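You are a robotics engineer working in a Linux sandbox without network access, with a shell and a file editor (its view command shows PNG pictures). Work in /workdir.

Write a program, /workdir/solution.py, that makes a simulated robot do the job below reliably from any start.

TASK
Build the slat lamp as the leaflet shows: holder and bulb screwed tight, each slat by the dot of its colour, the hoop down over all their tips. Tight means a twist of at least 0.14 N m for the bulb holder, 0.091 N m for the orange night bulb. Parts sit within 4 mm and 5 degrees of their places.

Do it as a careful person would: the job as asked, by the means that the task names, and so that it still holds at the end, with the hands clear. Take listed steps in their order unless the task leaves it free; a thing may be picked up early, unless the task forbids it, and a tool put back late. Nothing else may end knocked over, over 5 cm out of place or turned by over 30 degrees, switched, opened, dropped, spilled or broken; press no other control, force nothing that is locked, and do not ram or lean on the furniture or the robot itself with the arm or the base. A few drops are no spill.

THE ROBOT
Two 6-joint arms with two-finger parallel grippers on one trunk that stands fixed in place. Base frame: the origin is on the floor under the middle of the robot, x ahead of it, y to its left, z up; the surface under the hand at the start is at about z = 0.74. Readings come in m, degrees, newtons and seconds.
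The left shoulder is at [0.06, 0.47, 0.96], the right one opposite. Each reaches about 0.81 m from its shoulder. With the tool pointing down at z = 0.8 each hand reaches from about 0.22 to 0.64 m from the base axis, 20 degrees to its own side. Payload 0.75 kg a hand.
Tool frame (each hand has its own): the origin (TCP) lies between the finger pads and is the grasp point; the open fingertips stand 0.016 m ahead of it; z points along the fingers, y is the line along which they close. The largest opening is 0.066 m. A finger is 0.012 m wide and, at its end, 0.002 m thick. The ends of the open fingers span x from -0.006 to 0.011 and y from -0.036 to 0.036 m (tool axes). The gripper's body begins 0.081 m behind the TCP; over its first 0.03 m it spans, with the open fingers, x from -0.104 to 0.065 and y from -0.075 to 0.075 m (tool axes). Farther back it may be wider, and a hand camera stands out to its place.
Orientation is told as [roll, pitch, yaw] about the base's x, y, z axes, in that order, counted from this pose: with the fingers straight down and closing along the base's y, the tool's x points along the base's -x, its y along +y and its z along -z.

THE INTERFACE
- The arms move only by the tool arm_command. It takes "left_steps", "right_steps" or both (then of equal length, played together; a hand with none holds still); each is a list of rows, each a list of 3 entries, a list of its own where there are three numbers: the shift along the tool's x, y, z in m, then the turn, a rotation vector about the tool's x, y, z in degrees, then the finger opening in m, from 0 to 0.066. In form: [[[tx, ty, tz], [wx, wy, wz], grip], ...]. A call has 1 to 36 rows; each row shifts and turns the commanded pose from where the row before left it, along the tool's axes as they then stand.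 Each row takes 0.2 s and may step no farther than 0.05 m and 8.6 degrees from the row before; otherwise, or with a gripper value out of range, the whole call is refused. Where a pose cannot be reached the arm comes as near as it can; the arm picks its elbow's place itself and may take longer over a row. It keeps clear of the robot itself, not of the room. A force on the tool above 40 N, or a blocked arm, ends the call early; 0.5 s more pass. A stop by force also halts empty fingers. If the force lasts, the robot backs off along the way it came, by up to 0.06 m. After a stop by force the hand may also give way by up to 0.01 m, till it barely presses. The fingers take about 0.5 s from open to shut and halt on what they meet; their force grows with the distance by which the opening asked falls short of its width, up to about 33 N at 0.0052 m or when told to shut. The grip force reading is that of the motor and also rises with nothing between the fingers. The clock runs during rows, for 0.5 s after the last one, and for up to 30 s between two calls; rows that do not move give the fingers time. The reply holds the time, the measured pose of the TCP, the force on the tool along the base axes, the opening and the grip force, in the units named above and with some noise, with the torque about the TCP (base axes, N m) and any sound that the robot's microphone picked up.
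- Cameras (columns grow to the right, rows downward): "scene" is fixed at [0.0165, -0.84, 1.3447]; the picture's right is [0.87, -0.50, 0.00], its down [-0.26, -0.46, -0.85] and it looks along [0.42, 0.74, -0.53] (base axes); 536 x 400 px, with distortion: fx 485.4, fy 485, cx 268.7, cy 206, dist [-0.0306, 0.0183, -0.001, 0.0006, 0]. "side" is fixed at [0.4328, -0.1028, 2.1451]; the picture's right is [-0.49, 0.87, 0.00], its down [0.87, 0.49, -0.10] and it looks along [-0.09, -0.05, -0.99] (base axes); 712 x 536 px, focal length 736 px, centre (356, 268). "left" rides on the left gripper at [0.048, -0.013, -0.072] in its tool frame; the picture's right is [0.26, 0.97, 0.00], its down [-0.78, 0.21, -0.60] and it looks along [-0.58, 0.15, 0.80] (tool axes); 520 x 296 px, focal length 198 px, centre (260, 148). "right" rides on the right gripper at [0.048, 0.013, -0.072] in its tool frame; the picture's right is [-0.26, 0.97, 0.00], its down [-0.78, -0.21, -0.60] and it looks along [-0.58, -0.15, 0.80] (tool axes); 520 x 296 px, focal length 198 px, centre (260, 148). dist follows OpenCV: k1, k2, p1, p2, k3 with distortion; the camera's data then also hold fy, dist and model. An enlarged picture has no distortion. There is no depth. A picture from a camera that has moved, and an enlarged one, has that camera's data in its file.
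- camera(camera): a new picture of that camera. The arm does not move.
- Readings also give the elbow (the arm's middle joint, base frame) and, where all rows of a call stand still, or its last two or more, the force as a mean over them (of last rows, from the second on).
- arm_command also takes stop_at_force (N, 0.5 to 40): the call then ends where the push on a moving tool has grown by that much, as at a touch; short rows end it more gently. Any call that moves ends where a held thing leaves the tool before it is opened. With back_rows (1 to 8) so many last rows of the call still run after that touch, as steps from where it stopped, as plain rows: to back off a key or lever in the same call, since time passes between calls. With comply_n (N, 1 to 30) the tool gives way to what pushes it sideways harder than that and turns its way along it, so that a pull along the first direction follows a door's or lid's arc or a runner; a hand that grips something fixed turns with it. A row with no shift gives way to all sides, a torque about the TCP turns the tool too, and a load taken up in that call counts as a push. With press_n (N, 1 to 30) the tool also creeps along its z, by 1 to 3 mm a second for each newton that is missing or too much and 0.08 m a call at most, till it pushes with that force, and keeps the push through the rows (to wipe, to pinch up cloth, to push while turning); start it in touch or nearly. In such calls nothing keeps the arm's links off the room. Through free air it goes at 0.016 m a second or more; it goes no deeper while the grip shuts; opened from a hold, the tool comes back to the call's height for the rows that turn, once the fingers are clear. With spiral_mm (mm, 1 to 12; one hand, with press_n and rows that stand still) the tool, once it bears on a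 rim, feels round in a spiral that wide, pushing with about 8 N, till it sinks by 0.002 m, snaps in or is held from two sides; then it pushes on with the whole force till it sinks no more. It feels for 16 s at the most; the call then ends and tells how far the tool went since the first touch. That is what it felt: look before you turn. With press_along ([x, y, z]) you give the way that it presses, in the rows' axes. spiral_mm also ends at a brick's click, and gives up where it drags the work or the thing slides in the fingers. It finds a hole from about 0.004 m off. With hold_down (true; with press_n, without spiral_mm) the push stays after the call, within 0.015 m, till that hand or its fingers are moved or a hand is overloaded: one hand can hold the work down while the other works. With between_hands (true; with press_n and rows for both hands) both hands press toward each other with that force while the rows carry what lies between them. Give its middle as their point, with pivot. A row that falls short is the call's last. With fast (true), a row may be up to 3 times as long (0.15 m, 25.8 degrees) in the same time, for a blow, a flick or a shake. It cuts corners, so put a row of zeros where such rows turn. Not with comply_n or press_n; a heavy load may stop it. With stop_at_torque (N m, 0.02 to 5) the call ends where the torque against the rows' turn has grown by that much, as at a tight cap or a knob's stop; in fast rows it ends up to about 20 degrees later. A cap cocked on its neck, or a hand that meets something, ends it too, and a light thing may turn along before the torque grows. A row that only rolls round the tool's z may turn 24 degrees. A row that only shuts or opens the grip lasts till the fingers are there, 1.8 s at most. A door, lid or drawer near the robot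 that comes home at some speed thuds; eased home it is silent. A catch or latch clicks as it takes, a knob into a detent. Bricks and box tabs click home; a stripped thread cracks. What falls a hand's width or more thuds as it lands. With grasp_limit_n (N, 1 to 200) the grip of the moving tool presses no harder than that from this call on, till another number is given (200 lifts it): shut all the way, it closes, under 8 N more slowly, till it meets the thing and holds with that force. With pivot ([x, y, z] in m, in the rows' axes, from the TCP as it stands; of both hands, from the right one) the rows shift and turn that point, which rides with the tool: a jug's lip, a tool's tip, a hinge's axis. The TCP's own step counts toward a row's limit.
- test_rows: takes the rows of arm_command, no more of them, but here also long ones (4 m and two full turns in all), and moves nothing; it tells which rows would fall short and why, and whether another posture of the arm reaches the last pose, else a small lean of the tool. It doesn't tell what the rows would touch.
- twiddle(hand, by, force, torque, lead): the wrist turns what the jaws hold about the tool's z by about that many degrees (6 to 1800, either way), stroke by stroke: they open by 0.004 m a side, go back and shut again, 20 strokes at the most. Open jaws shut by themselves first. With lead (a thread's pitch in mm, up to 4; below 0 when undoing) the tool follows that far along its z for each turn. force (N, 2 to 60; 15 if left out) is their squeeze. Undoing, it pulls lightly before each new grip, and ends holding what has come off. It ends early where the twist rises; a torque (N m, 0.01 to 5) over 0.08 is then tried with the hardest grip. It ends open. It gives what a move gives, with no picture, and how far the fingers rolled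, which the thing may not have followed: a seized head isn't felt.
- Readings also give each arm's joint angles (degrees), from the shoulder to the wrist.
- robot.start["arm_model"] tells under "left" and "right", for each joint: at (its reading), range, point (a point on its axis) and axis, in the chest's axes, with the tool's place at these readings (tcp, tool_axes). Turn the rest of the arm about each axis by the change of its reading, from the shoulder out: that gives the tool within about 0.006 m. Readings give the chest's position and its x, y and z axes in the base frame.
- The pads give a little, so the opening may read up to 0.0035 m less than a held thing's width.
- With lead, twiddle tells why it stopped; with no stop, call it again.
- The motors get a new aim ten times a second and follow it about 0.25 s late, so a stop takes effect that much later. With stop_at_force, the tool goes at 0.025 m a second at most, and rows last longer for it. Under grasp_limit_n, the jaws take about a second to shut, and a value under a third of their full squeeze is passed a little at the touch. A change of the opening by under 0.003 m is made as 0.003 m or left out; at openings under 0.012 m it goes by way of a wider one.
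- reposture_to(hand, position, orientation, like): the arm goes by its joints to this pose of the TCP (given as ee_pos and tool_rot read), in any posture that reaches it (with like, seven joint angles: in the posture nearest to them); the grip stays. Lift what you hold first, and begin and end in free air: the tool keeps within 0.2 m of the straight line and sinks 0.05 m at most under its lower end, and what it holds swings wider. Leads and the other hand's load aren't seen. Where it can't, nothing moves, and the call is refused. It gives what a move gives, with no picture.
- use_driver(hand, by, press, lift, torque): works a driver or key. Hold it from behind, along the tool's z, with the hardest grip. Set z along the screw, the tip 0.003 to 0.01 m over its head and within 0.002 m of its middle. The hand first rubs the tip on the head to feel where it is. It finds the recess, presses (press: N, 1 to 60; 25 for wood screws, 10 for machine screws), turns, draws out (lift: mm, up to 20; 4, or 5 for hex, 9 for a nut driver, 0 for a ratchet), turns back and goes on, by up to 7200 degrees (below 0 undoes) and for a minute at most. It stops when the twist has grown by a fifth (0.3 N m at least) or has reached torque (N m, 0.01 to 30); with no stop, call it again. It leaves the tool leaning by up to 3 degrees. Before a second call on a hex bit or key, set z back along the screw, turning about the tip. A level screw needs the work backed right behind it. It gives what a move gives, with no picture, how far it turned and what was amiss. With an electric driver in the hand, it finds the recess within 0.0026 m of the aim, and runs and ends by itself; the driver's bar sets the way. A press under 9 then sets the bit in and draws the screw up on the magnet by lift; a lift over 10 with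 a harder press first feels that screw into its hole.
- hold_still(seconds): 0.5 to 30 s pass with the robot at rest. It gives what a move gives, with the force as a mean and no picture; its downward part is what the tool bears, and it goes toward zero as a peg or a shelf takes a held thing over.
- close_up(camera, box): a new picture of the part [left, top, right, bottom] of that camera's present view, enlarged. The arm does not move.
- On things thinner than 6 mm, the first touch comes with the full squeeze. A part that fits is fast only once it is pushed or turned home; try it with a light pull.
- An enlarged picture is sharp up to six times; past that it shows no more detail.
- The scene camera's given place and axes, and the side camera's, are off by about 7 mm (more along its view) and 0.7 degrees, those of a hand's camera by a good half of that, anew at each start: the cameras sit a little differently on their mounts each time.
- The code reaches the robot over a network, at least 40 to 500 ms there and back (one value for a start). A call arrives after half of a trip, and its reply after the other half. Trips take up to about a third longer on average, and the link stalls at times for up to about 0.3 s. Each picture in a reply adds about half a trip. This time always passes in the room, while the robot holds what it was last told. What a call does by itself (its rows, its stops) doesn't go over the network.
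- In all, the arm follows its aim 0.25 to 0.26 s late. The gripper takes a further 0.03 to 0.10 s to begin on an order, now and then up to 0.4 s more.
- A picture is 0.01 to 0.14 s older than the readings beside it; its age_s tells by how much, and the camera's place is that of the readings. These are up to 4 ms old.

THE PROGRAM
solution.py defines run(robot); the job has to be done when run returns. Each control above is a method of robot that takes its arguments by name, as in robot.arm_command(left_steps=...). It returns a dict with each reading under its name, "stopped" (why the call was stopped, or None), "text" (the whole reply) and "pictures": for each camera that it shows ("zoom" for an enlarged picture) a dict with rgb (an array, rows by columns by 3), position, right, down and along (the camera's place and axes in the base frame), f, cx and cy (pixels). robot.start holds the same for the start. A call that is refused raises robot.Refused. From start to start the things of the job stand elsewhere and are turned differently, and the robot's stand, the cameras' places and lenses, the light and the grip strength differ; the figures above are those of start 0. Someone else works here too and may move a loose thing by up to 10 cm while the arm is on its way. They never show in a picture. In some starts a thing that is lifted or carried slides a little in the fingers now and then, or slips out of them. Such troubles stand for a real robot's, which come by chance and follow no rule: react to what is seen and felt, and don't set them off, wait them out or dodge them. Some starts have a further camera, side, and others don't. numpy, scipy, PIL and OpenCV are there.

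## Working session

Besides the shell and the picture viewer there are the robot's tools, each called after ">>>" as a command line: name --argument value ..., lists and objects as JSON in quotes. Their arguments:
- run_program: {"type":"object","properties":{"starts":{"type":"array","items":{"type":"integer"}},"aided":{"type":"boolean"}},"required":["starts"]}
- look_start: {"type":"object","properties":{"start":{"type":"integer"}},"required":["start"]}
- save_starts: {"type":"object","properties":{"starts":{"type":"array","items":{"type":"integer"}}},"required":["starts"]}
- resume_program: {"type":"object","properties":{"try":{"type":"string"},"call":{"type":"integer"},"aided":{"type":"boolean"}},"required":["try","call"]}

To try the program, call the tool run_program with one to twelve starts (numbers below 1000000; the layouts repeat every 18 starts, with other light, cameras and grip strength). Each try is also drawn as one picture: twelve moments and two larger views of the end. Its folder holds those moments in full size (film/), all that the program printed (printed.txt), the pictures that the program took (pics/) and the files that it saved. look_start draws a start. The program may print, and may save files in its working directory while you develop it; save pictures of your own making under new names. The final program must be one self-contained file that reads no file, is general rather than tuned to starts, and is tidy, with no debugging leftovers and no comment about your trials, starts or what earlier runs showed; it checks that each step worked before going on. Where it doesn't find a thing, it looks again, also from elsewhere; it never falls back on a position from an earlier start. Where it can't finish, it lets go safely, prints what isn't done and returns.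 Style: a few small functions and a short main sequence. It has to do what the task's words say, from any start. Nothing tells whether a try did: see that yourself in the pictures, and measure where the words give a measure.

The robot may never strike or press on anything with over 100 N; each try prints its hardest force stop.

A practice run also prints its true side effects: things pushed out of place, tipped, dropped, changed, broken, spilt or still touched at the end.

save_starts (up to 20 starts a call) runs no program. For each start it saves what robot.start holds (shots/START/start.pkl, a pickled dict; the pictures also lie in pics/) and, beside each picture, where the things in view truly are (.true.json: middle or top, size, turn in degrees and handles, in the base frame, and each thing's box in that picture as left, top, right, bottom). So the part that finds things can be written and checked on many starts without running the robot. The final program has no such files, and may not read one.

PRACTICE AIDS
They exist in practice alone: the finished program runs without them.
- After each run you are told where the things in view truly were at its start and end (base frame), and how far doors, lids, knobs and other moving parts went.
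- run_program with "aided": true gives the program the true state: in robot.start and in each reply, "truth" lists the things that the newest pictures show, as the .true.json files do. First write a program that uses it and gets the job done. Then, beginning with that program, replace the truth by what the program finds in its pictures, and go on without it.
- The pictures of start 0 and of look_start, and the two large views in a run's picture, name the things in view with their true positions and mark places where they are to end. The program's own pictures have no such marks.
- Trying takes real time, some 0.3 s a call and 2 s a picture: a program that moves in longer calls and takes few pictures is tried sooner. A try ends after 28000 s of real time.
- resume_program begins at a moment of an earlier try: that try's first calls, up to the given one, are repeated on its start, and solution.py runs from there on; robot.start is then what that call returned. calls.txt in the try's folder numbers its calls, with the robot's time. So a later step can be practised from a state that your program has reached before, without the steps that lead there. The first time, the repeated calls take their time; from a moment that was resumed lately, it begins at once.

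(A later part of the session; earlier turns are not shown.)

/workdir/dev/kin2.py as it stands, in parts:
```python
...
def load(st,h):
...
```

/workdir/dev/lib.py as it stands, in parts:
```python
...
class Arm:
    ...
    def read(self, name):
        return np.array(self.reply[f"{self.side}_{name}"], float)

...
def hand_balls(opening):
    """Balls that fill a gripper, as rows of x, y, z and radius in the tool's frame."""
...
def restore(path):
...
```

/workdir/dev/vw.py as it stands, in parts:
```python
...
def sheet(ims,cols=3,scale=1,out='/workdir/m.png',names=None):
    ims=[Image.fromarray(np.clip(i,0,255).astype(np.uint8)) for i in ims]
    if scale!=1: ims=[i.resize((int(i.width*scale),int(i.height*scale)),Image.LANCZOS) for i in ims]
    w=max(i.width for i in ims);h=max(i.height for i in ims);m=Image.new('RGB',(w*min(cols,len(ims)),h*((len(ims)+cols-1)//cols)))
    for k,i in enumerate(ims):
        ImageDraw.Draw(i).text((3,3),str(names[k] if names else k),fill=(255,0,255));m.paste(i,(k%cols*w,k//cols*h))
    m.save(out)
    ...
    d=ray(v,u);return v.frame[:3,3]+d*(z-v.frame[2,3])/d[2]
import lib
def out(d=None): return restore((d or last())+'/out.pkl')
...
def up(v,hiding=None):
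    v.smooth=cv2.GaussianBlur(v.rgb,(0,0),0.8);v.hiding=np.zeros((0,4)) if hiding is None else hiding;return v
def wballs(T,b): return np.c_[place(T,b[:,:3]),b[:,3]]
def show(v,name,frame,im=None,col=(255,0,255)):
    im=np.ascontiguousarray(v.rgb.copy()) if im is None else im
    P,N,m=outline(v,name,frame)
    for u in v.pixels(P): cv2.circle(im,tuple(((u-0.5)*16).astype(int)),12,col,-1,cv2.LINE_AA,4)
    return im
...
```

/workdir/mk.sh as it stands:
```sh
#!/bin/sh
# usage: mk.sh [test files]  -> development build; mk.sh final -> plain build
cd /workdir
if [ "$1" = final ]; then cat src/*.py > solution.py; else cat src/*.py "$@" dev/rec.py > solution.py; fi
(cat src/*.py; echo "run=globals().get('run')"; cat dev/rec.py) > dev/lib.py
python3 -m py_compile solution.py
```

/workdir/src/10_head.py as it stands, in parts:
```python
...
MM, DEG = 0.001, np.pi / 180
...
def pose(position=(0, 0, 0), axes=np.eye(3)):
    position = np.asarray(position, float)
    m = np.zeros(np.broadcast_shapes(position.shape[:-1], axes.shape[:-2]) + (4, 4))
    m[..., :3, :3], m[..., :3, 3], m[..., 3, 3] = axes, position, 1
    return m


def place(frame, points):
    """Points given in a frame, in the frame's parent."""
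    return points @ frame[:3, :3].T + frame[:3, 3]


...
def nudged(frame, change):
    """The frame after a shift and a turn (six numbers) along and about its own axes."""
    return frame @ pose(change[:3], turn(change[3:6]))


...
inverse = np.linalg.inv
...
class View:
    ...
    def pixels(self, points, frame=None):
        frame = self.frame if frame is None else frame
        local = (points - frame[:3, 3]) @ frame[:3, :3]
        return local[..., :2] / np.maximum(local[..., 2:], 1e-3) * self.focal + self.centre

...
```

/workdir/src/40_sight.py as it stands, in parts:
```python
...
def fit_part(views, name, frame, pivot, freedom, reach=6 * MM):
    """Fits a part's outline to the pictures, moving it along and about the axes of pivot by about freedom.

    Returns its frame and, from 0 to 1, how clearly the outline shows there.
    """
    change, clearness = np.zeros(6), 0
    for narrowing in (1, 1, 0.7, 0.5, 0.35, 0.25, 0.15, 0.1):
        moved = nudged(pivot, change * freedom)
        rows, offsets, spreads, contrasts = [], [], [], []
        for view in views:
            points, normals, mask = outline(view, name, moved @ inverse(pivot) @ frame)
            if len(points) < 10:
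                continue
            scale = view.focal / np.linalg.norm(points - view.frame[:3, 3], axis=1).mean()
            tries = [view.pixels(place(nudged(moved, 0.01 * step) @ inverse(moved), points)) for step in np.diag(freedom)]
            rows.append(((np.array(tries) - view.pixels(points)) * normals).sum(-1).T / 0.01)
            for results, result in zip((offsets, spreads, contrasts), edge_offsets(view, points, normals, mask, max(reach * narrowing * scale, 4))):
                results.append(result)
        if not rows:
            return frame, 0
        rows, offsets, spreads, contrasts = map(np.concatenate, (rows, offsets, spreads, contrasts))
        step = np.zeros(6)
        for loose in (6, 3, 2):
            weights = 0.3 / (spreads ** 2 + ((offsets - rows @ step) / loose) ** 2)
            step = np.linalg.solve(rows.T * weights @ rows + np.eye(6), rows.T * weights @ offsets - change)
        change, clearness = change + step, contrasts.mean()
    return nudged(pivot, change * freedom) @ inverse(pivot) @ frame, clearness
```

View /workdir/m.png

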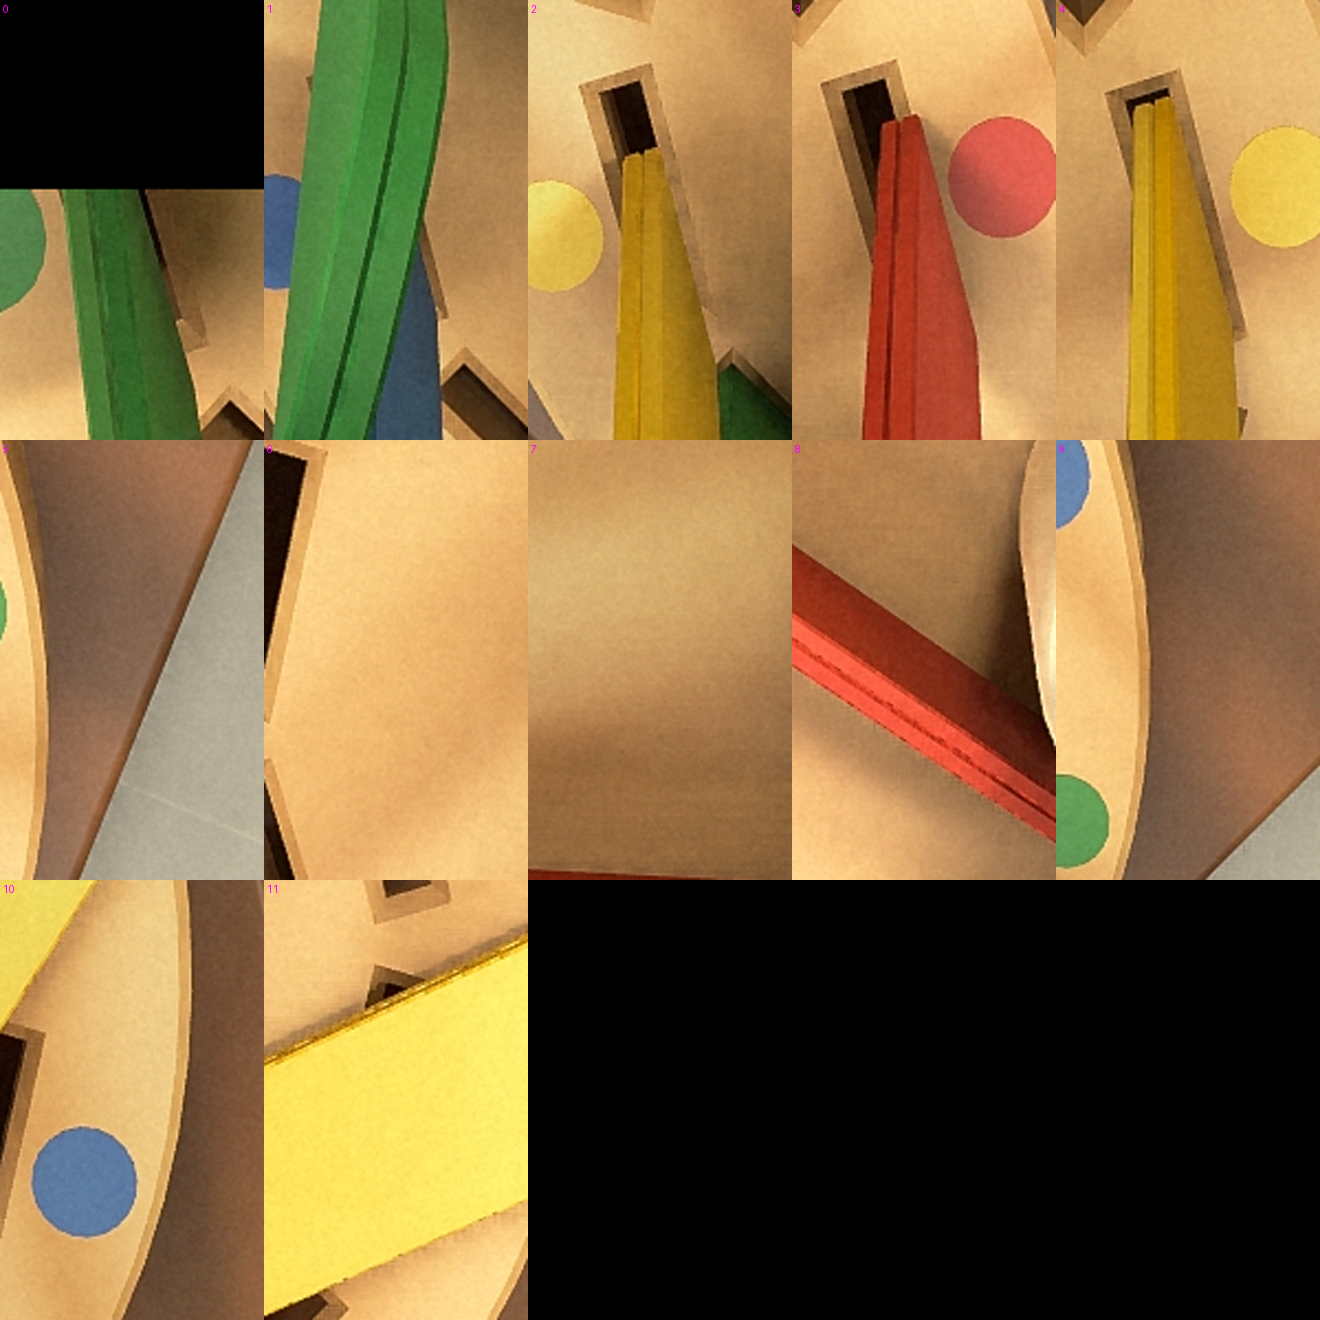

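```bash
cd /workdir && python3 - <<'E'
s=open('src/40_sight.py').read()
s=s.replace('''        rows, offsets, spreads, contrasts = [], [], [], []
''','''        rows, shares, offsets, spreads, contrasts = [], [], [], [], []
''')
s=s.replace('''            for results, result in zip((offsets, spreads, contrasts), edge_offsets''','''            shares.append(1 / np.exp(30 * (normals @ normals.T - 1)).sum(1))  # short sides count as much as long ones
            for results, result in zip((offsets, spreads, contrasts), edge_offsets''')
s=s.replace('''        rows, offsets, spreads, contrasts = map(np.concatenate, (rows, offsets, spreads, contrasts))''','''        rows, shares, offsets, spreads, contrasts = map(np.concatenate, (rows, shares, offsets, spreads, contrasts))''')
s=s.replace("weights = 0.3 / (spreads","weights = 3 * shares / (spreads")
open('src/40_sight.py','w').write(s)
E
./mk.sh final; cat > /tmp/a.py <<'E'
import sys;sys.path.insert(0,'/workdir/dev')
from vw import *
ims=[];
w=restore('/workdir/runs/010_start1/ck_cal.pkl');R=w.R
VV=[]
O=out('/workdir/runs/019_start1')
VV=[(v,v.foot) for n,v in O[1:] if n=='hover'][2:5]
O=out('/workdir/runs/010_start1');print([(n,[k for k in v.__dict__ if k not in('rgb','focal','centre','frame','joints')]) for n,v in O])
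for v,f in VV:
    T=v.frame@inverse(R.mount);up(v,wballs(T,hand_balls(.003)))
    piv=pose(place(T,np.array([3,0,9])*MM),T[:3,:3]);res=[]
    for dx in(0,-4,4):
      f0=nudged(piv,np.array([0,0,0,0,dx/113,0]))@inverse(piv)@f
      g,c=fit_part([v],'slat',f0,piv,np.array([1*MM,.3*MM,.7*MM,.7*DEG,3*DEG,.5*DEG]),8*MM);print((inverse(f)@g)[:3,3]/MM,round(c,2),end=' | ')
    print()
    im=show(v,'slat',g);u=v.pixels(place(v.foot,np.array([0,0,.002])));x,y=u.astype(int)
    c=np.pad(im,((150,150),(150,150),(0,0)))[y+150-100:y+150+130,x+150-60:x+150+60]
    ims.append(cv2.resize(c,None,fx=3,fy=3,interpolation=cv2.INTER_CUBIC))
sheet(ims,5)
E
rm -f m.png; python3 /tmp/a.py
```

```text
Traceback (most recent call last):
  File "/tmp/a.py", line 4, in <module>
    w=restore('/workdir/runs/010_start1/ck_cal.pkl');R=w.R
  File "/workdir/dev/lib.py", line 668, in restore
    n,f,memo=_pk.load(open(path,'rb'));objs={k:globals()[v[0]].__new__(globals()[v[0]]) for k,v in memo.items()}
                                               ~~~~~~~~~^^^^^^
KeyError: 'W'
```

View /workdir/m.png

```text
The path /workdir/m.png does not exist. Please provide a valid path.
```

```bash
cd /workdir && sed -i 's/^import lib$/import lib\nclass W: pass\nlib.W=W/' dev/vw.py && python3 /tmp/a.py
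```

```text
[('pre', []), ('lift', []), ('hover', ['foot', 'slot']), ('pre', []), ('lift', []), ('hover', ['foot', 'slot']), ('pre', []), ('lift', []), ('hover', ['foot', 'slot']), ('pre', []), ('lift', []), ('hover', ['foot', 'slot'])]
[-1.27 -0.01  0.04] 0.78 | [ 3.92 -0.35  0.2 ] 0.88 | [-1.3   0.07  0.05] 0.77 | 
[1.54 0.16 0.03] 0.88 | [1.68 0.12 0.02] 0.88 | [1.52 0.15 0.06] 0.88 | 
[ 0.4  -0.36  0.31] 0.85 | [ 0.29 -0.34  0.33] 0.85 | [ 0.3  -0.35  0.31] 0.85 | 
```

View /workdir/m.png

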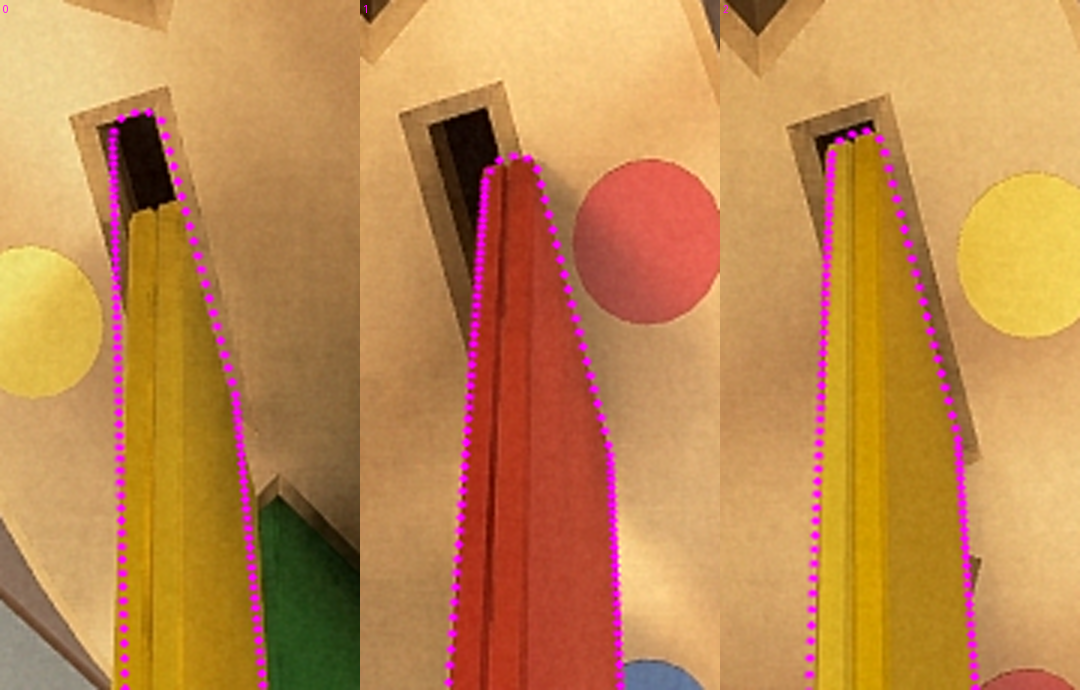

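```bash
cd /workdir && head -20 runs/019_start1/printed.txt | cut -c1-400; cat > /tmp/a.py <<'E'
import sys;sys.path.insert(0,'/workdir/dev')
from vw import *
for r in sorted(glob.glob('/workdir/runs/*/log.pkl')):
    st,log=pickle.load(open(r,'rb'))
    for i,(n,k,d) in enumerate(log):
        if isinstance(d,dict) and (d.get('stopped') or n=='reposture_to'):
            print(r[14:24],i,n,{a:(len(b) if isinstance(b,list) else b) for a,b in k.items()},'|',[l for l in d['text'].split('\n') if not l.startswith(('left_','right_','chest','time'))])
print(log[0][2]['text'],log[0][2].keys())
E
python3 /tmp/a.py | cut -c1-600
```

```text
before [-0.62 -0.16  0.21 -0.02  0.4  -5.3 ]
[] [-0.2 -0.2 -0.9]
after [ 0.02  1.3   0.12 -0.03  0.5   0.11]
7 [-1.85 -0.49 -0.  ] [ 0.    0.   -0.17]
after [-0.06  1.21  0.41  0.02  0.19 -0.09]
8 [-2.1  -0.15 -0.  ] [ 0.    0.   -0.17]
0 [12.   17.78  7.88] [ 0.29 -0.19  2.52] [ 0.68 -0.98 -2.7 ] [  1.56  -0.87 -17.7 ]
1 [ 6.99 12.04  2.78] [-0.09  0.39  4.8 ] [-0.12  0.71 -4.33] [  0.91  -1.11 -15.05]
11 [ 6.99 12.02  3.03] [-0.14  0.07  3.45] [ 1.8  -1.21 -1.3 ] [11.97 -2.5  -2.24]
2 [ 6.99 12.02  3.4 ] [1.14 1.65 1.2 ] [ 1.41  4.04 -0.42] [ 3.45 11.34 -0.88]
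3 [ 6.79 17.75  9.83] [-0.21  0.29  3.72] [3.04 4.06 0.16] [13.83 10.41 -0.45]
   [stopped at call 297 arm_command stopped in row 12 (right hand): the held thing left the tool; the commanded pose is now the measured one ]
4 [ 6.99 12.03  5.75] [ 0.27 -0.3   1.94] [ 0.35  0.33 -2.55] [  0.51   1.52 -18.6 ]
8 [12.   12.32  6.  ] [-0.17 -0.21  4.2 ] [-0.55  0.1  -5.46] [ -0.67  -0.46 -16.23]
9 [ 6.99 19.4  10.13] [0.2  0.46 1.48] [-0.41  0.56 -5.31] [ -0.3    0.83 -17.86]
10 [ 6.99 12.36  3.78] [-0.51  0.05 -0.45] [-0.56  0.08 -4.69] [ -0.86  -0.43 -16.83]
5 [ 6.99 12.31  6.25] [ 0.39 -0.14  4.68] [ 0.54 -0.37 -4.59] [  0.59  -0.17 -16.83]
6 [ 6.99 19.36 12.  ] [ 0.22 -0.26  3.38] [ 0.04 -0.63 -5.79] [  0.26  -0.7  -17.45]
7 [ 6.99 12.35  6.44] [0.07 0.07 3.15] [-0.2   0.16 -3.94] [ -1.51  -0.85 -16.6 ]
checkpoint slats call 409Traceback (most recent call last):
  File "/tmp/a.py", line 4, in <module>
    st,log=pickle.load(open(r,'rb'))
    ^^^^^^
ValueError: too many values to unpack (expected 2)
```

```bash
cd /workdir && sed -i "s#runs/\*/log.pkl#runs/01*/log.pkl#" /tmp/a.py && python3 /tmp/a.py | cut -c1-500; cat >> /tmp/a.py <<'E'
print('----')
for i in range(0,6):
    n,k,d=log[i];print(n,d.get('right_joint angles'),d.get('right_ee_pos'),d.get('right_tool_rot'))
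print(log[1][1])
E
python3 /tmp/a.py | sed -n '/----/,$p'
```

```text
013_start1 46 twiddle {'hand': 'right', 'by': 900, 'force': 15, 'torque': 0.2, 'lead': 1.0} | ['fingers rolled: 281.0', 'strokes: 7', 'stopped: the arm has no room for the strokes']
013_start1 47 twiddle {'hand': 'right', 'by': 900, 'force': 15, 'torque': 0.2, 'lead': 1.0} | ['fingers rolled: 34.0', 'strokes: 3', 'stopped: the arm has no room for the strokes']
013_start1 48 twiddle {'hand': 'right', 'by': 900, 'force': 15, 'torque': 0.2, 'lead': 1.0} | ['fingers rolled: 41.0', 'strokes: 3', 'stopped: the arm has no room for the strokes']
016_start1 2 arm_command {'right_steps': 16, 'stop_at_torque': 0.08} | ["right joints allow a turn about the tool's z of: [190.0, -150.0]", 'stopped in row 14 (right hand): the torque grew by the amount asked; the commanded pose is now the measured one']
018_start1 58 arm_command {'right_steps': 28, 'stop_at_torque': 0.06} | ["right joints allow a turn about the tool's z of: [290.0, -50.0]", 'stopped in row 3 (right hand): the torque grew by the amount asked; the commanded pose is now the measured one']
019_start1 1 reposture_to {'hand': 'right', 'position': 3, 'orientation': 3, 'like': 7} | []
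019_start1 98 arm_command {'right_steps': 16} | ["right joints allow a turn about the tool's z of: [150.0, -190.0]", 'stopped in row 12 (right hand): the held thing left the tool; the commanded pose is now the measured one']
time_s: 430.4
left_ee_pos: [0.2963, 0.5003, 1.0514]
left_tool_rot: [-1.1, -0.6, 0.0]
left_wrist_force: [-0.2, -0.2, 0.4]
left_wrist_torque: [-0.01, 0.01, 0.02]
left_width: 0.0659
left_gripper_force: 0.0
left_joint angles: [-8.3, -23.1, 0.0, 114.7, 1.1, 88.0, -8.3]
left_elbow: [-0.002, 0.461, 1.259]
right_ee_pos: [0.3579, -0.1672, 0.9603]
right_tool_rot: [0.7, -1.5, 21.3]
right_wrist_force: [8.4, 7.8, 0.5]
right_wrist_torque: [-0.19, 0.12, 0.03]
right_width: 0.0394
right_gripper_force: 0.1
right_joint angles: [45.4, 13.8, 0.0, 91.2, 0.1, 73.4, 24.0]
right_elbow: [0.1509, -0.3781, 1.2369]
right joints allow a turn about the tool's z of: [150.0, -200.0]
chest position: [-0.0001, 0.0, 0.96]
chest axes: [[1.0, 0.0, 0.0], [0.0, 1.0, 0.0], [0.0, 0.0, 1.0]] dict_keys(['stopped', 'text', 'time_s', 'left_ee_pos', 'left_tool_rot', 'left_wrist_force', 'left_wrist_torque', 'left_width', 'left_gripper_force', 'left_joint angles', 'left_elbow', 'right_ee_pos', 'right_tool_rot', 'right_wrist_force', 'right_wrist_torque', 'right_width', 'right_gripper_force', 'right_joint angles', 'right_elbow', "right joints allow a turn about the tool's z of", 'chest position', 'chest axes', 'pictures'])
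----
arm_command [45.4, 13.8, 0.0, 91.2, 0.1, 73.4, 24.0] [0.3579, -0.1672, 0.9603] [0.7, -1.5, 21.3]
reposture_to [45.4, 13.8, 0.0, 91.3, 0.1, 73.4, 24.0] [0.3577, -0.1674, 0.9594] [0.7, -1.4, 21.3]
arm_command [42.5, 17.8, 0.0, 91.0, 0.0, 71.0, -2.7] [0.3789, -0.1775, 0.9312] [0.0, -0.2, 45.2]
close_up None None None
arm_command [48.3, 19.2, 0.0, 88.9, 0.1, 71.6, 60.2] [0.3534, -0.1407, 0.9302] [0.3, -0.1, -12.0]
close_up None None None
{'hand': 'right', 'position': [0.3579, -0.1672, 0.9603], 'orientation': [0.700000000000001, -1.4999999999999831, 21.300000000000004], 'like': [45.4, 13.8, 0.0, 91.2, 0.1, 73.4, 24.0]}
```

```bash
cd /workdir && cat > /tmp/a.py <<'E'
import sys;sys.path.insert(0,'/workdir/dev')
from vw import *
for r in ('013','015','016','017','018'):
    st,log=pickle.load(open(glob.glob(f'/workdir/runs/{r}*/log.pkl')[0],'rb'))
    print(r,[(i,k['grasp_limit_n'],d['right_width'],d['right_gripper_force']) for i,(n,k,d) in enumerate(log) if 'grasp_limit_n' in k][:8])
E
python3 /tmp/a.py; cat runs/018_start1/printed.txt | cut -c1-170 | tail -62; ls runs/018_start1
```

```text
013 []
015 [(1, 10, 0.0288, 9.2), (17, 10, 0.0288, 9.4)]
016 [(1, 200, 0.0282, 33.6)]
017 []
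018 [(49, 12, 0.0243, 9.5), (53, 12, 0.0243, 10.2), (57, 12, 0.024, 9.5)]
plan 12 0.0022418360339037094 0.005338709677419472 [ 17.15 -62.74 122.79   0.04  27.84  97.7 ]
w 0.0118 [-0.61  0.53 -0.63] [ 0.19  0.71 -0.34]
plan 17 0.004067617159041935 0.0243570107767438 [ 64.53 -43.79  82.42 -54.94  66.94 -55.47]
w 0.0237 [ 0.29 -0.15 -0.7 ] [ 0.67 -0.45 -0.71]
route 3 1.9 s
[ 0.33  0.56 36.27]
[ 0.16  0.52 33.55] [0.  1.4 3.8] [0.55 0.15 1.28]
[-0.87  0.55 29.71] [1.  1.  3.6] [0.54 0.17 1.29]
[-0.73 -0.14 26.39] [-0.7 -0.2  3.4] [0.6  0.28 1.02]
[-0.23  0.02 25.23] [-3.9 -5.8  4.7] [0.26 0.4  0.81]
[-0.1  -0.22 24.74] [-2.5 -3.8  8.2] [0.13 0.41 0.56]
[ 0.06 -0.27 24.59] [-6.2 -4.1 12.3] [0.12 0.61 0.66]
checkpoint bulb call 175
shut -131.3 lag 1.26 tq -0.01 z 71.2  | turn 128.1 lag 1.92 tq 0.07 z 69.5  | 
shut -130.9 lag 0.89 tq -0.03 z 68.7  | turn 128.4 lag 1.59 tq 0.06 z 67.6  | 
shut -131.1 lag 1.11 tq -0.02 z 67.6  |    [stopped at call 186 arm_command stopped in row 3 (right hand): the torque grew by the amount asked; the commanded pose is now 
turn -121.1 lag 0.00 tq -0.08 z 67.6  | 
checkpoint bulbstop call 186
 -118.8 lag 1.67 tq 0.19 z 67.7  |  -115.0 lag 1.93 tq 0.24 z 67.7  |  -110.9 lag 1.78 tq 0.27 z 67.7  |  -106.9 lag 1.80 tq 0.27 z 67.5  |  -102.8 lag 1.75 tq 0.30 z 67.
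calls.txt
ck_bulb.pkl
ck_bulbstop.pkl
ck_bulbtight.pkl
film
film.png
log.pkl
out.pkl
pics
printed.txt
solution.py
```

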